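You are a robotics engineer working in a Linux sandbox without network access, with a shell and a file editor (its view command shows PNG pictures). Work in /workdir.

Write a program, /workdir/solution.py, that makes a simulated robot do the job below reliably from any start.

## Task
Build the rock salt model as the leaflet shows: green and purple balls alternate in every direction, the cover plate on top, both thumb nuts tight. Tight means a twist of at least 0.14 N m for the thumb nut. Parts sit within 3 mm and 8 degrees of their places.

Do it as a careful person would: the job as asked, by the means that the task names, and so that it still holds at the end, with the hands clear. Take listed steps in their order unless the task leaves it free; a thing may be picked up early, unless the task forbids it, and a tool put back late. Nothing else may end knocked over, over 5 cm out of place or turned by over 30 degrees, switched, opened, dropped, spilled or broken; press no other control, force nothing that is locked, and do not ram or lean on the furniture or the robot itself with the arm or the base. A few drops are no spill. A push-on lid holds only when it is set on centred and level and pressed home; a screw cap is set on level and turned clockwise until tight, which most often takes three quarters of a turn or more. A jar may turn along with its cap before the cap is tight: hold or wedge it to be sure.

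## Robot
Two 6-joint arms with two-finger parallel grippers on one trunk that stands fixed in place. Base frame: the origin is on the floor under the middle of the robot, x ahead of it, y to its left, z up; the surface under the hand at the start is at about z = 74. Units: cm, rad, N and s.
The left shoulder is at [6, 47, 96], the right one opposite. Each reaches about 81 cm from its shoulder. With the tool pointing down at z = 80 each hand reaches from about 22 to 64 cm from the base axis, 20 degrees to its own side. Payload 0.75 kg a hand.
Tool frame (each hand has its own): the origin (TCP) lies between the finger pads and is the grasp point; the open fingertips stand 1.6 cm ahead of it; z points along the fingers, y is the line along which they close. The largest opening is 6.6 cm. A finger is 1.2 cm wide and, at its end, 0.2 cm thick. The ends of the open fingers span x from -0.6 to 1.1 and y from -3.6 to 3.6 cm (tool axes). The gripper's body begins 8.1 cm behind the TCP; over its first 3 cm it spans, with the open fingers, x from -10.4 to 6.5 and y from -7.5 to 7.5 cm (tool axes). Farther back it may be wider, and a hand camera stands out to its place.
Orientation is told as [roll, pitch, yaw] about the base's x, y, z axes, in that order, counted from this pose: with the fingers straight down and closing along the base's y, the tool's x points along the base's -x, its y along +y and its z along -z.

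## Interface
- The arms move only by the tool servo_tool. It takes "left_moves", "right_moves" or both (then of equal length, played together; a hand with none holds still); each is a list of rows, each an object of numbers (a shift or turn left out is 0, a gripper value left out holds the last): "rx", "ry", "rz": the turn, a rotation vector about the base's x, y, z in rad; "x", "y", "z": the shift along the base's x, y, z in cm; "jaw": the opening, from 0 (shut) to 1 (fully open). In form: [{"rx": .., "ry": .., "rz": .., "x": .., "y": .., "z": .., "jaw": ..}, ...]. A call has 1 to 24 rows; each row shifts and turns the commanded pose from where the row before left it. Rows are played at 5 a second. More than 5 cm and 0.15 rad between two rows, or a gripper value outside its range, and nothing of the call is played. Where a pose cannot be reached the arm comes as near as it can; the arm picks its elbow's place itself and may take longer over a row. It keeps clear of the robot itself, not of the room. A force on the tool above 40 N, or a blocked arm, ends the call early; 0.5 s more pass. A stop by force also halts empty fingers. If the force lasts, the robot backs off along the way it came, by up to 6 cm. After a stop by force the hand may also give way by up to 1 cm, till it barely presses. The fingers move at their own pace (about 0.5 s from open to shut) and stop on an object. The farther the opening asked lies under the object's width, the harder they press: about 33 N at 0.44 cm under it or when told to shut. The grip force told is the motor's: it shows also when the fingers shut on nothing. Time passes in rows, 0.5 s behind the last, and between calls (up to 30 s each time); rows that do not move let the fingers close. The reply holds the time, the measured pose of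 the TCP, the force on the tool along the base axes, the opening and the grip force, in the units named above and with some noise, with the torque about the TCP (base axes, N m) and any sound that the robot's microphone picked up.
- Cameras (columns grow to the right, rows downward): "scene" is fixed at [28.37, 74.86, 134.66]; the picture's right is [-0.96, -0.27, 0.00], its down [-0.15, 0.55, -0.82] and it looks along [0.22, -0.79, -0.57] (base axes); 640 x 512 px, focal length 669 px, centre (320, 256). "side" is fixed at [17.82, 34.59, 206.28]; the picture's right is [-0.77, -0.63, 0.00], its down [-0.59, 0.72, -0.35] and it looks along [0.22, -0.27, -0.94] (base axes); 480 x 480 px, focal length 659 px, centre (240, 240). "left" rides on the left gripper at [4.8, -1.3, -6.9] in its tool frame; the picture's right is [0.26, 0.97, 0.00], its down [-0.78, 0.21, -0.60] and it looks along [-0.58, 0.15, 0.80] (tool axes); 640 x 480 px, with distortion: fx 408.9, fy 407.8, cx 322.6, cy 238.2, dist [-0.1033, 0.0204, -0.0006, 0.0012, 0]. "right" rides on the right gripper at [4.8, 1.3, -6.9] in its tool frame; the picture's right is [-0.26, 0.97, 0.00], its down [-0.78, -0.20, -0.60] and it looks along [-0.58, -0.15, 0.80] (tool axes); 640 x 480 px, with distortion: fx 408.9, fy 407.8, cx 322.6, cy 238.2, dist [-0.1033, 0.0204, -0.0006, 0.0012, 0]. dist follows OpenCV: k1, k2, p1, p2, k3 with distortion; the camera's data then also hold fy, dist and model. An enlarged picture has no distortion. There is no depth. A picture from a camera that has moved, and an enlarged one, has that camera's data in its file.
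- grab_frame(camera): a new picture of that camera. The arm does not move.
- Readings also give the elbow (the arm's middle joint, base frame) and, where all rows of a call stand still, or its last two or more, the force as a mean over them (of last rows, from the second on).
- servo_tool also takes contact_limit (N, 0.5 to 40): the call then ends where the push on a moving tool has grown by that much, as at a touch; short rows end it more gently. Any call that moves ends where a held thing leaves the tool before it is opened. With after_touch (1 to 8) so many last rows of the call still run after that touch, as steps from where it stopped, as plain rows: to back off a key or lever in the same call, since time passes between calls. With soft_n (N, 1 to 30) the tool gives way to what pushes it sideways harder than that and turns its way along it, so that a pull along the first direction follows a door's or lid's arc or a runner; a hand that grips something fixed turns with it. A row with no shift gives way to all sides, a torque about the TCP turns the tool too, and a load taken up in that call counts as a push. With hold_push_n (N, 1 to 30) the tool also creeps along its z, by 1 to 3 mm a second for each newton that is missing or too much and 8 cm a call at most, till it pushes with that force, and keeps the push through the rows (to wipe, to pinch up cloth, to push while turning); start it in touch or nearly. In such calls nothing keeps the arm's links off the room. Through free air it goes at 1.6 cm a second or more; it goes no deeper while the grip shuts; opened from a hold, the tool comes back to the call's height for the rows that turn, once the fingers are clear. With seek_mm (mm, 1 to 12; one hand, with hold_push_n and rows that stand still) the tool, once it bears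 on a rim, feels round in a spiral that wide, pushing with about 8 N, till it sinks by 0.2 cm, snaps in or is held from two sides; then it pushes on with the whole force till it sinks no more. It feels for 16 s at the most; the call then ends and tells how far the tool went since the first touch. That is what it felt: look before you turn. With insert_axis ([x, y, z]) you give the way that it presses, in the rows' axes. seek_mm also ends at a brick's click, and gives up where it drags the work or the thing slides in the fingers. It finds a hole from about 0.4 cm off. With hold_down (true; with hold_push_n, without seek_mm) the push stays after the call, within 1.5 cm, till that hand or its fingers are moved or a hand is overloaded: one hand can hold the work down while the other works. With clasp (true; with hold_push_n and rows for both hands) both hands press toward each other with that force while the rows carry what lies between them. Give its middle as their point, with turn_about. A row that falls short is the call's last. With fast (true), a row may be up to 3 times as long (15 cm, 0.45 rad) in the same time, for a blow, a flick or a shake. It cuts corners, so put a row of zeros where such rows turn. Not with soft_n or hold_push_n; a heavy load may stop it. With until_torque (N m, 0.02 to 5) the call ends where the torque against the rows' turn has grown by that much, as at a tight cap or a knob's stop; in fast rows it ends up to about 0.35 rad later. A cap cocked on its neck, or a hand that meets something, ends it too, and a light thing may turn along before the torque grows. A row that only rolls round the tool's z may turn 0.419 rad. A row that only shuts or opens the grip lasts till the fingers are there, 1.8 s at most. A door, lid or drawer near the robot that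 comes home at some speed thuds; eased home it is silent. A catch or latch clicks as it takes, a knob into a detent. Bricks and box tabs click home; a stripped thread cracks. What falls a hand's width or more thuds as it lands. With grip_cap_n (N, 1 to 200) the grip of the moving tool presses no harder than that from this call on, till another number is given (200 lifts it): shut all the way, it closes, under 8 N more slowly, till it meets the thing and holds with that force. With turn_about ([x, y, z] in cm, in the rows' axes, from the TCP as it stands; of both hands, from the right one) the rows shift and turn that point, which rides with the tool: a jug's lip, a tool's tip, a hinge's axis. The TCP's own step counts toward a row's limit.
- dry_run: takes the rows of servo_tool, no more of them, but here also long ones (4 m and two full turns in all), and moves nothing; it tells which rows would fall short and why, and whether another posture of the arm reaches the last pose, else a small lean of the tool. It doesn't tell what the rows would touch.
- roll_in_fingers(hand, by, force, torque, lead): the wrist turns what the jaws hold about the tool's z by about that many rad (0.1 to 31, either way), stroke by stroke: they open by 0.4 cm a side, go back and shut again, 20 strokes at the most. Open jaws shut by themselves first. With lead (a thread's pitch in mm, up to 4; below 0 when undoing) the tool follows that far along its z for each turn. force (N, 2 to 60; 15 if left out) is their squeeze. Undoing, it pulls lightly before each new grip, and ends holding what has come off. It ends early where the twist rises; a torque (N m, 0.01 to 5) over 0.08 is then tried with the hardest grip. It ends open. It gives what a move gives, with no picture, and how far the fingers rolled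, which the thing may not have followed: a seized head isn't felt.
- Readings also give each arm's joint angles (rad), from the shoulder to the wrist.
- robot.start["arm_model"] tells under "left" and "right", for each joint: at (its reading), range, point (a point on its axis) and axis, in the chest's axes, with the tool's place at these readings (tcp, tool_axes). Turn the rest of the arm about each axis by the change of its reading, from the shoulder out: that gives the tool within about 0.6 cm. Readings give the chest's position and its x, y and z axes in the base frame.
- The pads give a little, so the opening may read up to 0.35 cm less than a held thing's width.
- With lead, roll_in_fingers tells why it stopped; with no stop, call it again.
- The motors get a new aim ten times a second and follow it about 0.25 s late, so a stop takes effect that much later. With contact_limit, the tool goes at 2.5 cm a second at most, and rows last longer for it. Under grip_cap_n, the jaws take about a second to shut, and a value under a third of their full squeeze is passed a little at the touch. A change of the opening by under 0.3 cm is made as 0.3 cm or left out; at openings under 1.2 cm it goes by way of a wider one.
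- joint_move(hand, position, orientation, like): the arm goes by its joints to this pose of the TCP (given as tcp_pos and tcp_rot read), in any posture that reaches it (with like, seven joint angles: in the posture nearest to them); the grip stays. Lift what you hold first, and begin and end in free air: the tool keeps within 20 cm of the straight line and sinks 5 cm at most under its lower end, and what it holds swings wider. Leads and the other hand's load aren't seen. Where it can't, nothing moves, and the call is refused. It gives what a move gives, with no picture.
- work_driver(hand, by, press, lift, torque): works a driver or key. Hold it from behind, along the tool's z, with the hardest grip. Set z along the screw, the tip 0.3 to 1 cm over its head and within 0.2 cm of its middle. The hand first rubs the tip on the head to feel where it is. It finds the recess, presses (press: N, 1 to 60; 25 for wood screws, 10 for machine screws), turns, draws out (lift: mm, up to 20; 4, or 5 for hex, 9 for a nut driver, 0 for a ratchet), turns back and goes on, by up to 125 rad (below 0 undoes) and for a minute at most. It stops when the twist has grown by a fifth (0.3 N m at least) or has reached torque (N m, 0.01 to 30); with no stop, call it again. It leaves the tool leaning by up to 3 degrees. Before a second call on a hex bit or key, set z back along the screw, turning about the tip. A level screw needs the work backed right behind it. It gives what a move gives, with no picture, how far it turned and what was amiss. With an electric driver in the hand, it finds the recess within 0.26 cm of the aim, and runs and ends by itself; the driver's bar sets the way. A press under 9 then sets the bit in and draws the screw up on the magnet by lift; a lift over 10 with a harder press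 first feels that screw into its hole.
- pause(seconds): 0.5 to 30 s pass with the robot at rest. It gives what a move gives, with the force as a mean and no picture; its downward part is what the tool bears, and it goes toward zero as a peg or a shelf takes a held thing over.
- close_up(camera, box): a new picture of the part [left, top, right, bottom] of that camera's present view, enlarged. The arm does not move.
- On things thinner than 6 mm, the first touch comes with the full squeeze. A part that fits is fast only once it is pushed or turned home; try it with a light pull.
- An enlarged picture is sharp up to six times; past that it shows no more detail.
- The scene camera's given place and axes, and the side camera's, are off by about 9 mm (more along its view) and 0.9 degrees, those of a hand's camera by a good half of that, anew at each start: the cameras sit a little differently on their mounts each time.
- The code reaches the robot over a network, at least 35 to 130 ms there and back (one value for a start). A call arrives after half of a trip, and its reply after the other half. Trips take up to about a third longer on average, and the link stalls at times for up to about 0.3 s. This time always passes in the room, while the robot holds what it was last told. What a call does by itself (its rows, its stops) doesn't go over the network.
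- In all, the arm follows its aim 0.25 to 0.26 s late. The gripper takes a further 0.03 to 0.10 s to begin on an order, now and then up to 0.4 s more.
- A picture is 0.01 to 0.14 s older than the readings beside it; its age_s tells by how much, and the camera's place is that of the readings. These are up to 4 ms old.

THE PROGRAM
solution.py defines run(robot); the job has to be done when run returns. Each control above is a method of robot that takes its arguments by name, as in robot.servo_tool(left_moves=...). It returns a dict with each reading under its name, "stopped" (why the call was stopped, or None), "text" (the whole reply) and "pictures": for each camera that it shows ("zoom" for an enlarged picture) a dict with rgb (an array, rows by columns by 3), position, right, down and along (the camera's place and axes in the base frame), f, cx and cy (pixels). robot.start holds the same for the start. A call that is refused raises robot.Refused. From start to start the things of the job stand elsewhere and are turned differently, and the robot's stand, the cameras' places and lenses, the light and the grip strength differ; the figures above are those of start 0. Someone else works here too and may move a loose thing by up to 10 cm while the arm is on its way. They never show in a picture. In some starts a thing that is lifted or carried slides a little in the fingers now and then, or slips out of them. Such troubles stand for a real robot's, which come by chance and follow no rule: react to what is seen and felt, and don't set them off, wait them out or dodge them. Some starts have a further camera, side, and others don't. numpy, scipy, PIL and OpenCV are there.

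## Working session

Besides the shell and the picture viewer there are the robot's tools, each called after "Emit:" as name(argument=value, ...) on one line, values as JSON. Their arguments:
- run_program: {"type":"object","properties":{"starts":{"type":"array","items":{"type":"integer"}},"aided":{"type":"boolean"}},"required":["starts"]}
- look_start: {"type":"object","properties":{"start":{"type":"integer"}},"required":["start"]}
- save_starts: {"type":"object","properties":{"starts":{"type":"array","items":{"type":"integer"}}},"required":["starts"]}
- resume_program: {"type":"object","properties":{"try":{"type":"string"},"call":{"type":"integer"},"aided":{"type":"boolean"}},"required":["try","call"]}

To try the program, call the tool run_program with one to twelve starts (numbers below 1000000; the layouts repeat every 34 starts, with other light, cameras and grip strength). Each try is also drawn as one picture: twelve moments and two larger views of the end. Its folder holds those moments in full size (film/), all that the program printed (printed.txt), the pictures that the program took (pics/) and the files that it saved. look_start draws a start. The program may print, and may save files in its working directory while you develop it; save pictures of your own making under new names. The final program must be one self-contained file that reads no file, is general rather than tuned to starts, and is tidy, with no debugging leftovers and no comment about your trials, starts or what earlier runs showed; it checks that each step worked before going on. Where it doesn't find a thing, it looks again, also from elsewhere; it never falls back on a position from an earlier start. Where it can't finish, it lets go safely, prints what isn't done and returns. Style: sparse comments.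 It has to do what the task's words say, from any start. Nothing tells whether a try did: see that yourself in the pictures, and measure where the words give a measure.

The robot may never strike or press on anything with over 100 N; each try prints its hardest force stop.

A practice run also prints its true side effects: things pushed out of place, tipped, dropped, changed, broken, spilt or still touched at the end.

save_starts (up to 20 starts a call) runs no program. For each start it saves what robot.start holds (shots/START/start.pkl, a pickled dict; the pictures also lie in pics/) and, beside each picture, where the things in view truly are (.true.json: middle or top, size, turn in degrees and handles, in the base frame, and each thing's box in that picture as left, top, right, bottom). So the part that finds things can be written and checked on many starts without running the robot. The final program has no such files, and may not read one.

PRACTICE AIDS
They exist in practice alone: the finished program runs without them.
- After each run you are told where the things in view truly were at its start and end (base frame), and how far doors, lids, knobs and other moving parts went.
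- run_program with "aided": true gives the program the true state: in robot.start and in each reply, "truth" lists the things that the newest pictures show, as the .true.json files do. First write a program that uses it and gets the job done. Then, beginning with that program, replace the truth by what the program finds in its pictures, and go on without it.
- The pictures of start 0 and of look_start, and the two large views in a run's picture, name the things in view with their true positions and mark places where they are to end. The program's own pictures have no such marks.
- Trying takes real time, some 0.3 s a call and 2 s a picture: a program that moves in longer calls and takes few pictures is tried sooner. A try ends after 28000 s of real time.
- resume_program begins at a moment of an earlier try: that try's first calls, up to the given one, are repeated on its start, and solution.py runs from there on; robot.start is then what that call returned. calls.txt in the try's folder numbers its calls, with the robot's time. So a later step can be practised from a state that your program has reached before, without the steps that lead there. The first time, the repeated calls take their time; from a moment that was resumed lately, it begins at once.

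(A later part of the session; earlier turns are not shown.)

View /workdir/dev/m1.png

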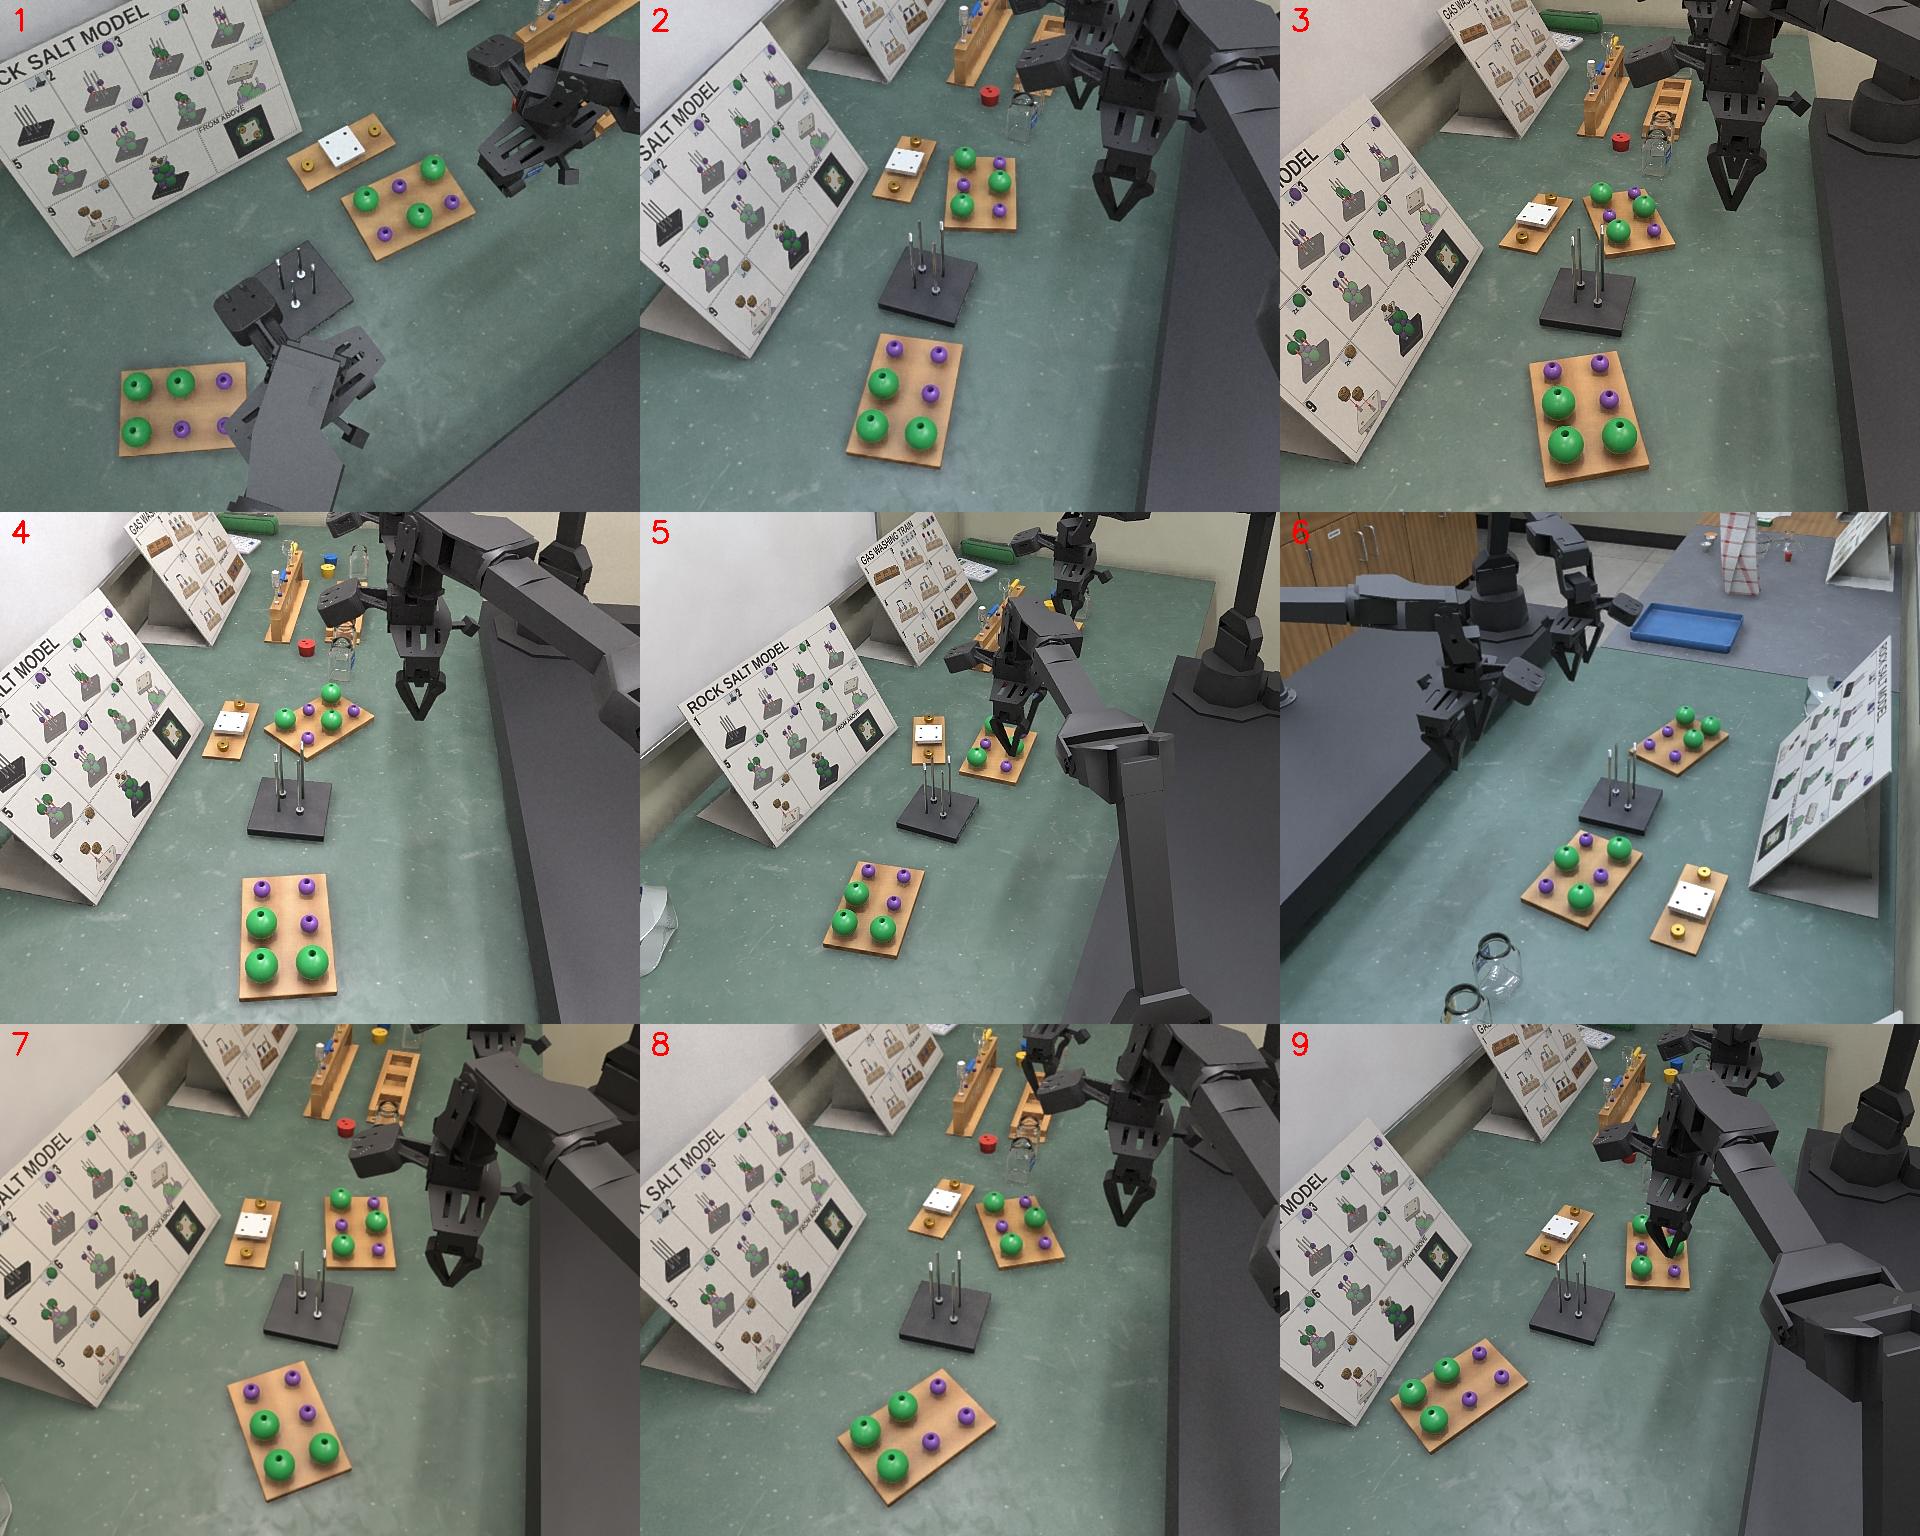

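```bash
cd /workdir; cat > solution.py <<'E'
import numpy as np, cv2
def run(robot):
    print([m for m in dir(robot) if not m.startswith('_')])
    print(robot.start.get('truth'))
    def z(n,cam,box):
        r=robot.close_up(camera=cam,box=box)
        p=r['pictures']['zoom']
        print(n,r['text'],{k:(v if k!='rgb' else v.shape) for k,v in p.items()}, list(r.keys()))
    z('a','scene',[0,0,160,128])
    z('b','scene',[140,0,310,136])
    z('c','scene',[0,110,180,254])
    z('d','scene',[130,80,310,224])
    z('e','scene',[235,230,355,326])
    z('f','scene',[280,110,400,206])
E
python3 - <<'E'
import json,glob
names={}
for f in glob.glob('/workdir/shots/*/pics/*.true.json'):
    for x in json.load(open(f))['things']:
        names.setdefault(x['name'],[]).append(x)
for n,v in names.items():
    print(n,len(v),v[0])
print(set((tuple(x['centre']),x['yaw']) for n in names if n.startswith('latt') for x in names[n]))
E
```

```text
sodium ball 816 {'name': 'sodium ball', 'centre': [52.6, -19.6, 76.3], 'size': [2.4, 2.4, 2.2], 'yaw': -64.0, 'tilt': 0, 'foot_top_z': [75.2, 77.4], 'box': [324, 186, 336, 198]}
chloride ball 816 {'name': 'chloride ball', 'centre': [55.2, -25.0, 77.2], 'size': [4.1, 4.1, 4.0], 'yaw': -64.0, 'tilt': 0, 'foot_top_z': [75.2, 79.2], 'box': [342, 163, 361, 183]}
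cover plate 136 {'name': 'cover plate', 'centre': [65.2, -17.9, 76.0], 'size': [5.6, 5.6, 0.8], 'yaw': -97.0, 'tilt': 0, 'foot_top_z': [75.6, 76.4], 'box': [289, 126, 320, 155]}
thumb nut 272 {'name': 'thumb nut', 'centre': [65.9, -11.6, 75.5], 'size': [2.1, 2.1, 1.4], 'yaw': 83.0, 'tilt': 0, 'foot_top_z': [74.8, 76.2], 'box': [270, 140, 280, 151]}
wash bottle 48 {'name': 'wash bottle', 'centre': [47.5, -40.0, 78.2], 'size': [5.0, 5.0, 8.4], 'yaw': -99.0, 'tilt': 0, 'foot_top_z': [74.0, 82.4], 'box': [415, 182, 431, 198]}
peg board 68 {'name': 'peg board', 'centre': [45.8, 18.2, 75.1], 'size': [18.0, 12.0, 2.3], 'yaw': -85.0, 'tilt': 0, 'foot_top_z': [74.0, 76.3], 'box': [287, 224, 388, 316]}
lattice stand 20 {'name': 'lattice stand', 'centre': [51.5, 1.0, 80.9], 'size': [12.0, 12.0, 13.8], 'yaw': -90.0, 'tilt': 0, 'foot_top_z': [74.0, 87.8], 'box': [211, 213, 270, 282]}
{((51.5, 1.0, 80.9), -90.0)}
```

Emit:
run_program(starts=[1], aided=true)

```text
start 1: the program ran to its end; ended at 1 s after 6 calls; force stops 0; side effects: none; picture: runs/003_start1/film.png
truly, at the start (base frame, cm): sodium ball middle [56.1, -21.9, 76.3], turned -99.0 degrees; sodium ball middle [49.1, -26.8, 76.3], turned -99.0 degrees; chloride ball middle [55.2, -27.8, 77.2], turned -99.0 degrees; chloride ball middle [57.1, -15.9, 77.2], turned -99.0 degrees; sodium ball middle [51.0, -14.9, 76.3], turned -99.0 degrees; sodium ball middle [46.6, 17.4, 76.3], turned -121.0 degrees; chloride ball middle [50.0, -20.9, 77.2], turned -99.0 degrees; chloride ball middle [49.7, 22.5, 77.2], turned -121.0 degrees; sodium ball middle [41.3, 20.6, 76.3], turned -121.0 degrees; sodium ball middle [44.4, 25.7, 76.3], turned -121.0 degrees; chloride ball middle [52.8, 27.6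, 77.2], turned -121.0 degrees; chloride ball middle [47.6, 30.9, 77.2], turned -121.0 degrees; cover plate middle [67.4, -18.9, 76.0], turned -95.0 degrees; thumb nut middle [68.0, -12.5, 75.5], turned 85.0 degrees; thumb nut middle [66.8, -25.2, 75.5], turned 85.0 degrees; wash bottle middle [47.5, -40.0, 78.2], turned -99.0 degrees
truly, at the end (base frame, cm): sodium ball middle [56.1, -21.9, 76.3], turned -99.0 degrees; sodium ball middle [49.1, -26.8, 76.3], turned -99.0 degrees; chloride ball middle [55.2, -27.8, 77.2], turned -99.0 degrees; chloride ball middle [57.1, -15.9, 77.2], turned -99.0 degrees; sodium ball middle [51.0, -14.9, 76.3], turned -99.0 degrees; sodium ball middle [46.6, 17.4, 76.3], turned -121.0 degrees; chloride ball middle [50.0, -20.9, 77.2], turned -99.0 degrees; chloride ball middle [49.7, 22.5, 77.2], turned -121.0 degrees; sodium ball middle [41.3, 20.6, 76.3], turned -121.0 degrees; sodium ball middle [44.4, 25.7, 76.3], turned -121.0 degrees; chloride ball middle [52.8, 27.6, 77.2], turned -121.0 degrees; chloride ball middle [47.6, 30.9, 77.2], turned -121.0 degrees; cover plate middle [67.4, -18.9, 76.0], turned -95.0 degrees; thumb nut middle [68.0, -12.5, 75.5], turned 85.0 degrees; thumb nut middle [66.8, -25.2, 75.5], turned 85.0 degrees; wash bottle middle [47.5, -40.0, 78.2], turned -99.0 degrees
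e': 'wash bottle', 'centre': [47.5, -40.0, 78.2], 'size': [5.0, 5.0, 8.4], 'yaw': -99.0, 'tilt': 0, 'foot_top_z': [74.0, 82.4]}]
a 4.00 times; it has an f, cx and cy of its own {'position': array([ 24.33,  16.82, 170.39]), 'right': array([-0.5869, -0.8097,  0.    ]), 'down': array([-0.7573,  0.5489, -0.3539]), 'along': array([ 0.2866, -0.2077, -0.9353]), 'f': 2648.0, 'cx': 1280.0, 'cy': 1024.0, 'age_s': 0.088, 'rgb': (512, 640, 3)} ['stopped', 'text', '4.00 times; it has an f, cx and cy of its own', 'truth', 'pictures']
b 3.76 times; it has an f, cx and cy of its own {'position': array([ 24.33,  16.82, 170.39]), 'right': array([-0.5869, -0.8097,  0.    ]), 'down': array([-0.7573,  0.5489, -0.3539]), 'along': array([ 0.2866, -0.2077, -0.9353]), 'f': 2492.3, 'cx': 677.6, 'cy': 963.8, 'age_s': 0.111, 'rgb': (512, 640, 3)} ['stopped', 'text', '3.76 times; it has an f, cx and cy of its own', 'truth', 'pictures']
c 3.56 times; it has an f, cx and cy of its own {'position': array([ 24.33,  16.82, 170.39]), 'right': array([-0.5869, -0.8097,  0.    ]), 'down': array([-0.7573,  0.5489, -0.3539]), 'along': array([ 0.2866, -0.2077, -0.9353]), 'f': 2353.8, 'cx': 1137.8, 'cy': 519.1, 'age_s': 0.057, 'rgb': (512, 640, 3)} ['stopped', 'text', '3.56 times; it has an f, cx and cy of its own', 'truth', 'pictures']
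d 3.56 times; it has an f, cx and cy of its own {'position': array([ 24.33,  16.82, 170.39]), 'right': array([-0.5869, -0.8097,  0.    ]), 'down': array([-0.7573,  0.5489, -0.3539]), 'along': array([ 0.2866, -0.2077, -0.9353]), 'f': 2353.8, 'cx': 675.6, 'cy': 625.8, 'age_s': 0.09, 'rgb': (512, 640, 3)} ['stopped', 'text', '3.56 times; it has an f, cx and cy of its own', 'truth', 'pictures']
e 5.33 times; it has an f, cx and cy of its own {'position': array([ 24.33,  16.82, 170.39]), 'right': array([-0.5869, -0.8097,  0.    ]), 'down': array([-0.7573,  0.5489, -0.3539]), 'along': array([ 0.2866, -0.2077, -0.9353]), 'f': 3530.7, 'cx': 453.3, 'cy': 138.7, 'age_s': 0.113, 'rgb': (512, 640, 3)} ['stopped', 'text', '5.33 times; it has an f, cx and cy of its own', 'truth', 'pictures']
f 5.33 times; it has an f, cx and cy of its own {'position': array([ 24.33,  16.82, 170.39]), 'right': array([-0.5869, -0.8097,  0.    ]), 'down': array([-0.7573,  0.5489, -0.3539]), 'along': array([ 0.2866, -0.2077, -0.9353]), 'f': 3530.7, 'cx': 213.3, 'cy': 778.7, 'age_s': 0.09, 'rgb': (512, 640, 3)} ['stopped', 'text', '5.33 times; it has an f, cx and cy of its own', 'truth', 'pictures']
```

```bash
cd /workdir; ls -R runs/003_start1; cat runs/003_start1/calls.txt; head -c 1500 runs/003_start1/printed.txt; cat > dev/tile.py <<'E'
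import cv2,numpy as np,sys
out=sys.argv[1]; n=int(sys.argv[2]); fs=sys.argv[3:]
ims=[]
for f in fs:
    im=cv2.imread(f); 
    s=min(640/im.shape[1],512/im.shape[0]); im=cv2.resize(im,None,fx=s,fy=s)
    c=np.zeros((512,640,3),np.uint8); c[:im.shape[0],:im.shape[1]]=im
    cv2.putText(c,f.split('/')[-1],(5,505),0,0.6,(0,0,255),2)
    ims.append(c)
while len(ims)%n: ims.append(ims[0]*0)
cv2.imwrite(out,np.vstack([np.hstack(ims[i:i+n]) for i in range(0,len(ims),n)]))
E
python3 dev/tile.py dev/t.png 3 runs/003_start1/pics/*zoom*.png
```

```text
runs/003_start1:
calls.txt
film
film.png
pics
printed.txt
solution.py

runs/003_start1/film:
00_0s.png
01_0s.png
02_0s.png
03_0s.png
04_0s.png
05_0s.png
06_1s.png
07_1s.png
08_1s.png
09_1s.png
10_1s.png
11_1s.png

runs/003_start1/pics:
000_left.json
000_left.png
000_right.json
000_right.png
000_scene.json
000_scene.png
000_side.json
000_side.png
001_zoom.json
001_zoom.png
002_zoom.json
002_zoom.png
003_zoom.json
003_zoom.png
004_zoom.json
004_zoom.png
005_zoom.json
005_zoom.png
006_zoom.json
006_zoom.png
1 0.1 s close_up
2 0.2 s close_up
3 0.3 s close_up
4 0.4 s close_up
5 0.5 s close_up
6 0.6 s close_up
['Refused', 'start']
[{'name': 'sodium ball', 'centre': [56.1, -21.9, 76.3], 'size': [2.4, 2.4, 2.2], 'yaw': -99.0, 'tilt': 0, 'foot_top_z': [75.2, 77.4]}, {'name': 'sodium ball', 'centre': [49.1, -26.8, 76.3], 'size': [2.4, 2.4, 2.2], 'yaw': -99.0, 'tilt': 0, 'foot_top_z': [75.2, 77.4]}, {'name': 'chloride ball', 'centre': [55.2, -27.8, 77.2], 'size': [4.1, 4.1, 4.0], 'yaw': -99.0, 'tilt': 0, 'foot_top_z': [75.2, 79.2]}, {'name': 'chloride ball', 'centre': [57.1, -15.9, 77.2], 'size': [4.1, 4.1, 4.0], 'yaw': -99.0, 'tilt': 0, 'foot_top_z': [75.2, 79.2]}, {'name': 'sodium ball', 'centre': [51.0, -14.9, 76.3], 'size': [2.4, 2.4, 2.2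], 'yaw': -99.0, 'tilt': 0, 'foot_top_z': [75.2, 77.4]}, {'name': 'sodium ball', 'centre': [46.6, 17.4, 76.3], 'size': [2.4, 2.4, 2.2], 'yaw': -121.0, 'tilt': 0, 'foot_top_z': [75.2, 77.4]}, {'name': 'chloride ball', 'centre': [50.0, -20.9, 77.2], 'size': [4.1, 4.1, 4.0], 'yaw': -99.0, 'tilt': 0, 'foot_top_z': [75.2, 79.2]}, {'name': 'chloride ball', 'centre': [49.7, 22.5, 77.2], 'size': [4.1, 4.1, 4.0], 'yaw': -121.0, 'tilt': 0, 'foot_top_z': [75.2, 79.2]}, {'name': 'sodium ball', 'centre': [41.3, 20.6, 76.3], 'size': [2.4, 2.4, 2.2], 'yaw': -121.0, 'tilt': 0, 'foot_top_z': [75.2, 77.4]}, {'name': 'sodium ball', 'centre': [44.4, 25.7, 76.3], 'size': [2.4, 2.4, 2.2], 'yaw': -121.0, 'tilt': 0, 'foot_top_z': [75.2, 77.4]}, {'name': 'chloride ball', 'centre': [52.8, 27.6, 77.2], 'size': [4.1, 4.1, 4.0], 'yaw': -121.0, 'tilt': 0, 'foot_top_z': [75.2, 79
```

View /workdir/dev/t.png

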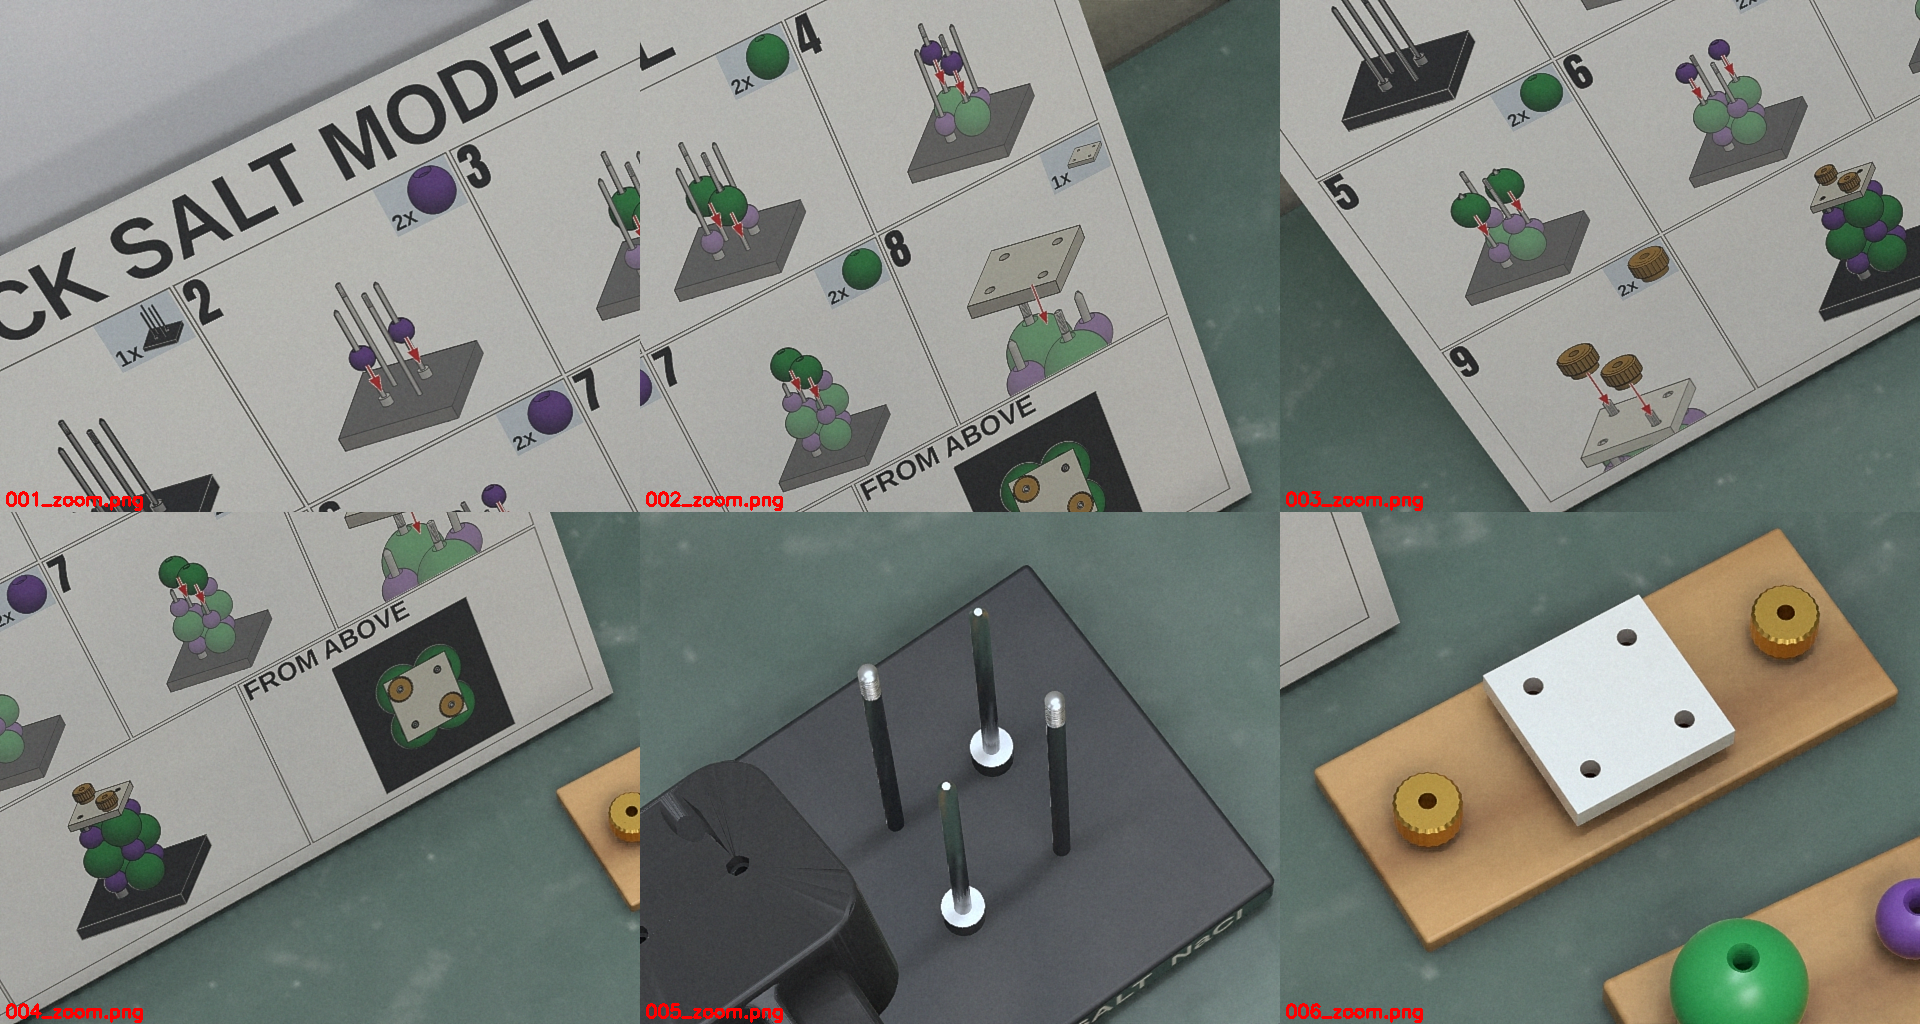

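View /workdir/runs/003_start1/film.png

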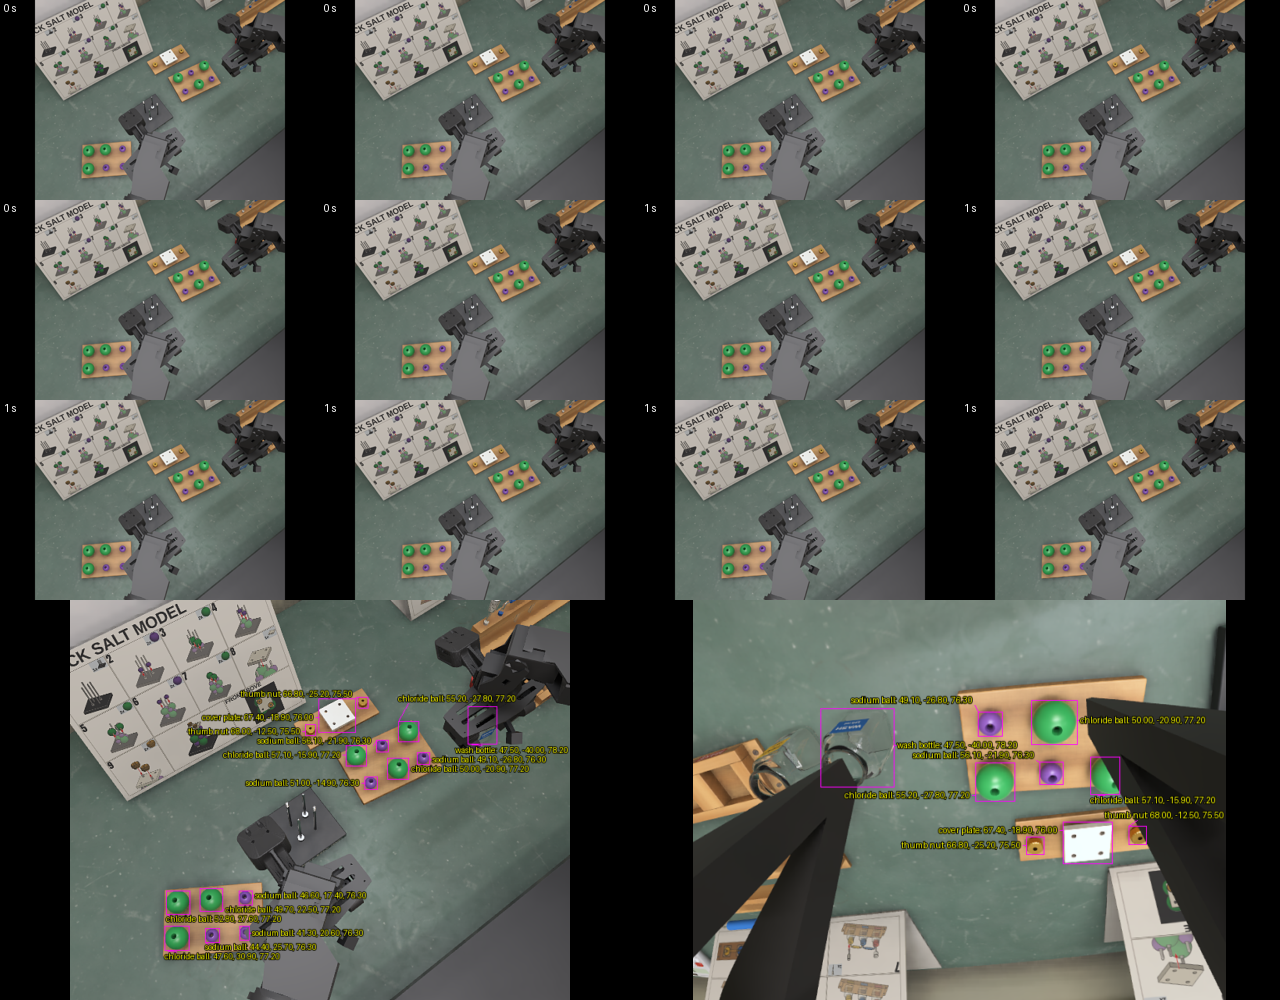

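```bash
cd /workdir
cat > solution.py <<'E'
import numpy as np, cv2, time, pickle
from scipy.spatial.transform import Rotation as Ro
R0=np.diag([-1.,1,-1])
LOG=[]
def run(robot):
    st={'r':robot.start}
    cmd={h:[np.array(robot.start[h+'_tcp_pos']),Ro.from_euler('xyz',robot.start[h+'_tcp_rot']).as_matrix()] for h in('left','right')}
    def go(h,p,rpy=(0,0,0),jaw=None,step=3,**kw):
        p=np.array(p,float);R=Ro.from_euler('xyz',rpy).as_matrix()
        d=p-cmd[h][0];w=Ro.from_matrix(R@cmd[h][1].T).as_rotvec()
        n=int(max(1,np.ceil(np.linalg.norm(d)/step),np.ceil(np.linalg.norm(w)/.13)))
        row=dict(zip(['x','y','z','rx','ry','rz'],map(float,np.r_[d,w]/n)))
        if jaw is not None: row['jaw']=jaw
        t=time.time()
        r=robot.servo_tool(**{h+'_moves':[row]*n},**kw)
        cmd[h]=[p,R]
        print('go',h,p,rpy,'->',r[h+'_tcp_pos'],r[h+'_tcp_rot'],r[h+'_contact_force'],r['stopped'],list(r.get('pictures',{})),round(time.time()-t,2),r['time_s'])
        st['r']=r
        return r
    def pic(c):
        r=robot.grab_frame(camera=c)
        LOG.append((c,{k:v for k,v in st['r'].items() if k!='pictures'},r))
        return r
    r=go('left',[45,10,100]); print(r['text'])
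    r=pic('left'); print(r['text'],list(r))
    go('left',[49,1,96]);pic('left')
    go('left',[49,1,92]);pic('left');pic('scene')
    for i in range(8): go('left',[49+0.05*(i+1),1,92])
    for i in range(8): go('left',[49.4-0.1*(i+1),1,92])
    for i in range(8): go('left',[48.6,1+0.1*(i+1),92])
    for i in range(4): go('left',[48.6,1.8,92+0.2*(i+1)])
    go('left',[50,2,92],(0,0,-.78),jaw=0.4);pic('left');pic('scene')
    go('left',[50,2,92],(0,0,.78),jaw=0.0);pic('left');pic('scene')
    go('left',[50,2,92],(0,0,-1.57),jaw=0.6);pic('left');pic('scene')
    go('left',[45,20,95],jaw=1);pic('left')
    go('right',[49,1,96]);pic('right')
    go('right',[49,1,92],jaw=0);pic('right');pic('scene')
    r=robot.pause(seconds=1);print(r['text'])
    pickle.dump(LOG,open('log.pkl','wb'))
E
```

```text
(no output)
```

Emit:
run_program(starts=[0])

```text
start 0: the program ran to its end; ended at 43 s after 52 calls; force stops 0; side effects: none; picture: runs/004_start0/film.png
truly, at the start (base frame, cm): sodium ball middle [49.5, -15.9, 76.3], turned -92.0 degrees; sodium ball middle [43.2, -21.7, 76.3], turned -92.0 degrees; chloride ball middle [49.4, -21.9, 77.2], turned -92.0 degrees; chloride ball middle [49.7, -9.9, 77.2], turned -92.0 degrees; sodium ball middle [43.5, -9.7, 76.3], turned -92.0 degrees; sodium ball middle [49.5, 18.6, 76.3], turned -108.0 degrees; chloride ball middle [43.3, -15.7, 77.2], turned -92.0 degrees; chloride ball middle [51.4, 24.3, 77.2], turned -108.0 degrees; sodium ball middle [43.6, 20.5, 76.3], turned -108.0 degrees; sodium ball middle [45.5, 26.3, 76.3], turned -108.0 degrees; chloride ball middle [53.2, 30.1, 77.2], turned -108.0 degrees; chloride ball middle [47.3, 32.0, 77.2], turned -108.0 degrees; cover plate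 middle [65.2, -24.9, 76.0], turned -72.0 degrees; thumb nut middle [63.3, -18.9, 75.5], turned 108.0 degrees; thumb nut middle [67.2, -31.0, 75.5], turned 108.0 degrees; peg board middle [46.4, -15.8, 75.1], turned -92.0 degrees
truly, at the end (base frame, cm): sodium ball middle [49.5, -15.9, 76.3], turned -92.0 degrees; sodium ball middle [43.2, -21.7, 76.3], turned -92.0 degrees; chloride ball middle [49.4, -21.9, 77.2], turned -92.0 degrees; chloride ball middle [49.7, -9.9, 77.2], turned -92.0 degrees; sodium ball middle [43.5, -9.7, 76.3], turned -92.0 degrees; sodium ball middle [49.5, 18.6, 76.3], turned -108.0 degrees; chloride ball middle [43.3, -15.7, 77.2], turned -92.0 degrees; chloride ball middle [51.4, 24.3, 77.2], turned -108.0 degrees; sodium ball middle [43.6, 20.5, 76.3], turned -108.0 degrees; sodium ball middle [45.5, 26.3, 76.3], turned -108.0 degrees; chloride ball middle [53.2, 30.1, 77.2], turned -108.0 degrees; chloride ball middle [47.3, 32.0, 77.2], turned -108.0 degrees; cover plate middle [65.2, -24.9, 76.0], turned -72.0 degrees; thumb nut middle [63.3, -18.9, 75.5], turned 108.0 degrees; thumb nut middle [67.2, -31.0, 75.5], turned 108.0 degrees; lattice stand middle [51.5, 1.0, 80.9], turned -90.0 degrees
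1] [0.011, 0.016, -0.003] [14.4, -13.1, 2.0] None [] 0.27 18.9
go left [48.6  1.5 92. ] (0, 0, 0) -> [45.57, 8.08, 93.55] [0.011, 0.016, -0.003] [14.1, -14.3, 1.4] None [] 0.28 19.7
go left [48.6  1.6 92. ] (0, 0, 0) -> [45.5, 8.14, 93.6] [0.011, 0.014, -0.003] [14.0, -13.9, 1.2] None [] 0.49 20.4
go left [48.6  1.7 92. ] (0, 0, 0) -> [45.48, 8.17, 93.57] [0.011, 0.014, -0.003] [13.8, -14.8, 2.9] None [] 0.25 21.2
go left [48.6  1.8 92. ] (0, 0, 0) -> [45.48, 8.28, 93.65] [0.009, 0.014, -0.003] [14.0, -13.4, 1.7] None [] 0.24 21.9
go left [48.6  1.8 92.2] (0, 0, 0) -> [45.46, 8.36, 93.69] [0.012, 0.017, -0.003] [3.5, -3.8, -1.8] None [] 0.24 22.7
go left [48.6  1.8 92.4] (0, 0, 0) -> [45.42, 8.45, 93.83] [0.014, 0.019, -0.004] [-0.5, 0.8, -3.1] None [] 0.24 23.5
go left [48.6  1.8 92.6] (0, 0, 0) -> [45.42, 8.45, 94.08] [0.014, 0.019, -0.004] [-0.9, 1.2, -4.4] None [] 0.26 24.2
go left [48.6  1.8 92.8] (0, 0, 0) -> [45.39, 8.44, 94.2] [0.014, 0.019, -0.004] [-2.2, 1.1, -4.9] None [] 0.25 25.0
go left [50.  2. 92.] (0, 0, -0.78) -> [46.77, 8.57, 94.82] [-0.023, 0.012, -0.777] [-12.3, 10.4, -3.3] None [] 0.76 26.8
go left [50.  2. 92.] (0, 0, 0.78) -> [47.19, 8.83, 94.15] [0.01, -0.012, 0.777] [2.5, -0.8, -0.6] None [] 0.94 30.0
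go left [50.  2. 92.] (0, 0, -1.57) -> [46.92, 8.49, 94.82] [-0.035, 0.003, -1.569] [-0.3, 0.1, 0.6] None [] 1.15 34.5
go left [45. 20. 95.] (0, 0, 0) -> [42.06, 26.33, 97.65] [-0.007, 0.009, -0.012] [7.8, -4.3, 0.6] None [] 0.99 37.8
go right [49.  1. 96.] (0, 0, 0) -> [45.25, -5.98, 96.53] [-0.007, 0.007, -0.002] [-3.9, -4.2, -0.1] None [] 0.67 39.9
go right [49.  1. 92.] (0, 0, 0) -> [45.11, -6.07, 91.1] [-0.023, 0.016, -0.003] [11.6, 12.2, 0.4] None [] 0.5 41.5
time_s: 43.2
left_tcp_pos: [41.92, 26.41, 97.69]
left_tcp_rot: [-0.003, 0.012, -0.009]
left_contact_force: [3.2, -2.3, -0.9]
left_mean force: [3.44, -2.19, -1.14]
left_ft_torque: [-0.02, -0.05, -0.09]
left_finger_gap: 6.6
left_grip_force: 0.0
left_joint angles: [0.515, 0.216, 0.0, 1.567, 0.01, 1.367, 0.503]
left_elbow: [16.7, 40.91, 124.01]
right_tcp_pos: [45.09, -6.06, 91.13]
right_tcp_rot: [-0.021, 0.016, -0.004]
right_contact_force: [11.0, 11.5, 0.0]
right_mean force: [11.43, 11.56, -0.41]
right_ft_torque: [0.0, -0.01, -0.03]
right_finger_gap: 0.0
right_grip_force: 25.9
right_joint angles: [0.81, 0.897, 0.0, 0.641, -0.003, 1.632, 0.812]
right_elbow: [24.7, -27.3, 110.07]
chest position: [0.03, 0.01, 95.99]
chest axes: [[1.0, 0.0, 0.0], [0.0, 1.0, 0.0], [0.0, 0.0, 1.0]]
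```

```bash
cd /workdir; d=$(ls -d runs/* | tail -1); cat $d/printed.txt; ls $d $d/pics | head -40
```

```text
go left [ 45.  10. 100.] (0, 0, 0) -> [44.9, 10.07, 99.93] [-0.004, 0.003, 0.002] [-11.6, 11.2, -4.4] None [] 0.46 1.5
time_s: 1.5
left_tcp_pos: [44.9, 10.07, 99.93]
left_tcp_rot: [-0.004, 0.003, 0.002]
left_contact_force: [-11.6, 11.2, -4.4]
left_ft_torque: [-0.1, 0.02, 0.1]
left_finger_gap: 6.6
left_grip_force: 0.0
left_joint angles: [0.757, 0.71, 0.0, 0.691, 0.005, 1.742, 0.759]
left_elbow: [23.51, 30.4, 114.8]
right_tcp_pos: [36.61, -20.01, 98.81]
right_tcp_rot: [-0.014, 0.016, 0.002]
right_contact_force: [-2.3, -1.7, -0.4]
right_ft_torque: [0.03, -0.1, -0.02]
right_finger_gap: 6.6
right_grip_force: 0.0
right_joint angles: [0.723, 0.199, 0.0, 1.555, 0.0, 1.41, 0.719]
right_elbow: [14.81, -39.2, 124.21]
left joints allow a turn about the tool's z of: [3.665, -2.269]
chest position: [0.03, 0.01, 95.99]
chest axes: [[1.0, 0.0, 0.0], [0.0, 1.0, 0.0], [0.0, 0.0, 1.0]]
taken ['stopped', 'text', 'taken', 'pictures']
go left [49.  1. 96.] (0, 0, 0) -> [46.16, 7.79, 99.05] [-0.008, -0.004, -0.005] [-5.6, 5.9, -1.2] None [] 0.33 2.5
go left [49.  1. 92.] (0, 0, 0) -> [46.02, 7.93, 93.32] [0.016, 0.023, -0.003] [13.8, -13.4, 1.3] None [] 0.36 3.6
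go left [49.05  1.   92.  ] (0, 0, 0) -> [46.06, 7.9, 93.53] [0.012, 0.017, -0.003] [-2.5, 2.4, -3.1] None [] 0.29 4.5
go left [49.1  1.  92. ] (0, 0, 0) -> [46.11, 7.81, 93.78] [0.009, 0.016, -0.003] [-3.8, 4.3, -3.9] None [] 0.23 5.2
go left [49.15  1.   92.  ] (0, 0, 0) -> [46.12, 7.8, 93.83] [0.009, 0.014, -0.003] [-4.4, 3.8, -3.2] None [] 0.27 6.0
go left [49.2  1.  92. ] (0, 0, 0) -> [46.11, 7.79, 93.86] [0.009, 0.014, -0.003] [-5.0, 4.0, -4.6] None [] 0.25 6.8
go left [49.25  1.   92.  ] (0, 0, 0) -> [46.18, 7.75, 94.28] [0.003, 0.009, -0.004] [-8.4, 8.3, -2.6] None [] 0.25 7.5
go left [49.3  1.  92. ] (0, 0, 0) -> [46.26, 7.67, 94.46] [0.002, 0.007, -0.004] [-10.1, 9.8, -3.9] None [] 0.23 8.3
go left [49.35  1.   92.  ] (0, 0, 0) -> [46.27, 7.67, 94.48] [0.0, 0.005, -0.004] [-10.4, 9.9, -3.8] None [] 0.26 9.0
go left [49.4  1.  92. ] (0, 0, 0) -> [46.27, 7.67, 94.49] [0.0, 0.005, -0.004] [-10.1, 8.6, -3.1] None [] 0.45 9.8
go left [49.3  1.  92. ] (0, 0, 0) -> [46.28, 7.67, 94.49] [0.0, 0.005, -0.004] [-3.2, 1.9, -1.2] None [] 0.26 10.6
go left [49.2  1.  92. ] (0, 0, 0) -> [46.25, 7.68, 94.15] [0.002, 0.007, -0.004] [9.6, -9.3, 2.0] None [] 0.31 11.3
go left [49.1  1.  92. ] (0, 0, 0) -> [46.24, 7.69, 94.15] [0.002, 0.007, -0.004] [4.0, -3.7, -0.7] None [] 0.31 12.1
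go left [49.  1. 92.] (0, 0, 0) -> [46.21, 7.72, 93.92] [0.004, 0.009, -0.004] [11.5, -10.4, 2.2] None [] 0.28 12.8
go left [48.9  1.  92. ] (0, 0, 0) -> [46.13, 7.82, 93.51] [0.009, 0.014, -0.003] [14.8, -13.6, 1.3] None [] 0.27 13.6
go left [48.8  1.  92. ] (0, 0, 0) -> [46.03, 7.86, 93.5] [0.011, 0.016, -0.003] [14.0, -12.3, 1.3] None [] 0.3 14.3
go left [48.7  1.  92. ] (0, 0, 0) -> [45.93, 7.79, 93.48] [0.011, 0.016, -0.003] [15.0, -13.7, 2.2] None [] 0.52 15.1
go left [48.6  1.  92. ] (0, 0, 0) -> [45.84, 7.88, 93.52] [0.011, 0.016, -0.003] [15.4, -14.4, 1.9] None [] 0.27 15.9
go left [48.6  1.1 92. ] (0, 0, 0) -> [45.75, 7.9, 93.55] [0.011, 0.016, -0.003] [15.1, -14.3, 1.8] None [] 0.3 16.6
go left [48.6  1.2 92. ] (0, 0, 0) -> [45.72, 7.92, 93.5] [0.011, 0.016, -0.003] [14.7, -13.6, 1.7] None [] 0.28 17.4
go left [48.6  1.3 92. ] (0, 0, 0) -> [45.63, 8.0, 93.57] [0.011, 0.014, -0.003] [14.5, -14.1, 2.2] None [] 0.28 18.1
go left [48.6  1.4 92. ] (0, 0, 0) -> [45.61, 8.04, 93.51] [0.011, 0.016, -0.003] [14.4, -13.1, 2.0] None [] 0.27 18.9
go left [48.6  1.5 92. ] (0, 0, 0) -> [45.57, 8.08, 93.55] [0.011, 0.016, -0.003] [14.1, -14.3, 1.4] None [] 0.28 19.7
go left [48.6  1.6 92. ] (0, 0, 0) -> [45.5, 8.14, 93.6] [0.011, 0.014, -0.003] [14.0, -13.9, 1.2] None [] 0.49 20.4
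go left [48.6  1.7 92. ] (0, 0, 0) -> [45.48, 8.17, 93.57] [0.011, 0.014, -0.003] [13.8, -14.8, 2.9] None [] 0.25 21.2
go left [48.6  1.8 92. ] (0, 0, 0) -> [45.48, 8.28, 93.65] [0.009, 0.014, -0.003] [14.0, -13.4, 1.7] None [] 0.24 21.9
go left [48.6  1.8 92.2] (0, 0, 0) -> [45.46, 8.36, 93.69] [0.012, 0.017, -0.003] [3.5, -3.8, -1.8] None [] 0.24 22.7
go left [48.6  1.8 92.4] (0, 0, 0) -> [45.42, 8.45, 93.83] [0.014, 0.019, -0.004] [-0.5, 0.8, -3.1] None [] 0.24 23.5
go left [48.6  1.8 92.6] (0, 0, 0) -> [45.42, 8.45, 94.08] [0.014, 0.019, -0.004] [-0.9, 1.2, -4.4] None [] 0.26 24.2
go left [48.6  1.8 92.8] (0, 0, 0) -> [45.39, 8.44, 94.2] [0.014, 0.019, -0.004] [-2.2, 1.1, -4.9] None [] 0.25 25.0
go left [50.  2. 92.] (0, 0, -0.78) -> [46.77, 8.57, 94.82] [-0.023, 0.012, -0.777] [-12.3, 10.4, -3.3] None [] 0.76 26.8
go left [50.  2. 92.] (0, 0, 0.78) -> [47.19, 8.83, 94.15] [0.01, -0.012, 0.777] [2.5, -0.8, -0.6] None [] 0.94 30.0
go left [50.  2. 92.] (0, 0, -1.57) -> [46.92, 8.49, 94.82] [-0.035, 0.003, -1.569] [-0.3, 0.1, 0.6] None [] 1.15 34.5
go left [45. 20. 95.] (0, 0, 0) -> [42.06, 26.33, 97.65] [-0.007, 0.009, -0.012] [7.8, -4.3, 0.6] None [] 0.99 37.8
go right [49.  1. 96.] (0, 0, 0) -> [45.25, -5.98, 96.53] [-0.007, 0.007, -0.002] [-3.9, -4.2, -0.1] None [] 0.67 39.9
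go right [49.  1. 92.] (0, 0, 0) -> [45.11, -6.07, 91.1] [-0.023, 0.016, -0.003] [11.6, 12.2, 0.4] None [] 0.5 41.5
time_s: 43.2
left_tcp_pos: [41.92, 26.41, 97.69]
left_tcp_rot: [-0.003, 0.012, -0.009]
left_contact_force: [3.2, -2.3, -0.9]
left_mean force: [3.44, -2.19, -1.14]
left_ft_torque: [-0.02, -0.05, -0.09]
left_finger_gap: 6.6
left_grip_force: 0.0
left_joint angles: [0.515, 0.216, 0.0, 1.567, 0.01, 1.367, 0.503]
left_elbow: [16.7, 40.91, 124.01]
right_tcp_pos: [45.09, -6.06, 91.13]
right_tcp_rot: [-0.021, 0.016, -0.004]
right_contact_force: [11.0, 11.5, 0.0]
right_mean force: [11.43, 11.56, -0.41]
right_ft_torque: [0.0, -0.01, -0.03]
right_finger_gap: 0.0
right_grip_force: 25.9
right_joint angles: [0.81, 0.897, 0.0, 0.641, -0.003, 1.632, 0.812]
right_elbow: [24.7, -27.3, 110.07]
chest position: [0.03, 0.01, 95.99]
chest axes: [[1.0, 0.0, 0.0], [0.0, 1.0, 0.0], [0.0, 0.0, 1.0]]
runs/004_start0:
calls.txt
film
film.png
log.pkl
pics
printed.txt
solution.py

runs/004_start0/pics:
000_left.json
000_left.png
000_right.json
000_right.png
000_scene.json
000_scene.png
000_side.json
000_side.png
002_left.json
002_left.png
004_left.json
004_left.png
006_left.json
006_left.png
007_scene.json
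007_scene.png
041_left.json
041_left.png
042_scene.json
042_scene.png
044_left.json
044_left.png
045_scene.json
045_scene.png
047_left.json
047_left.png
048_scene.json
048_scene.png
050_left.json
050_left.png
```

```bash
cd /workdir; d=runs/004_start0; python3 dev/tile.py dev/t.png 3 $d/pics/006_left.png $d/pics/041_left.png $d/pics/044_left.png $d/pics/042_scene.png $d/pics/045_scene.png $d/pics/048_scene.png
```

```text
(no output)
```

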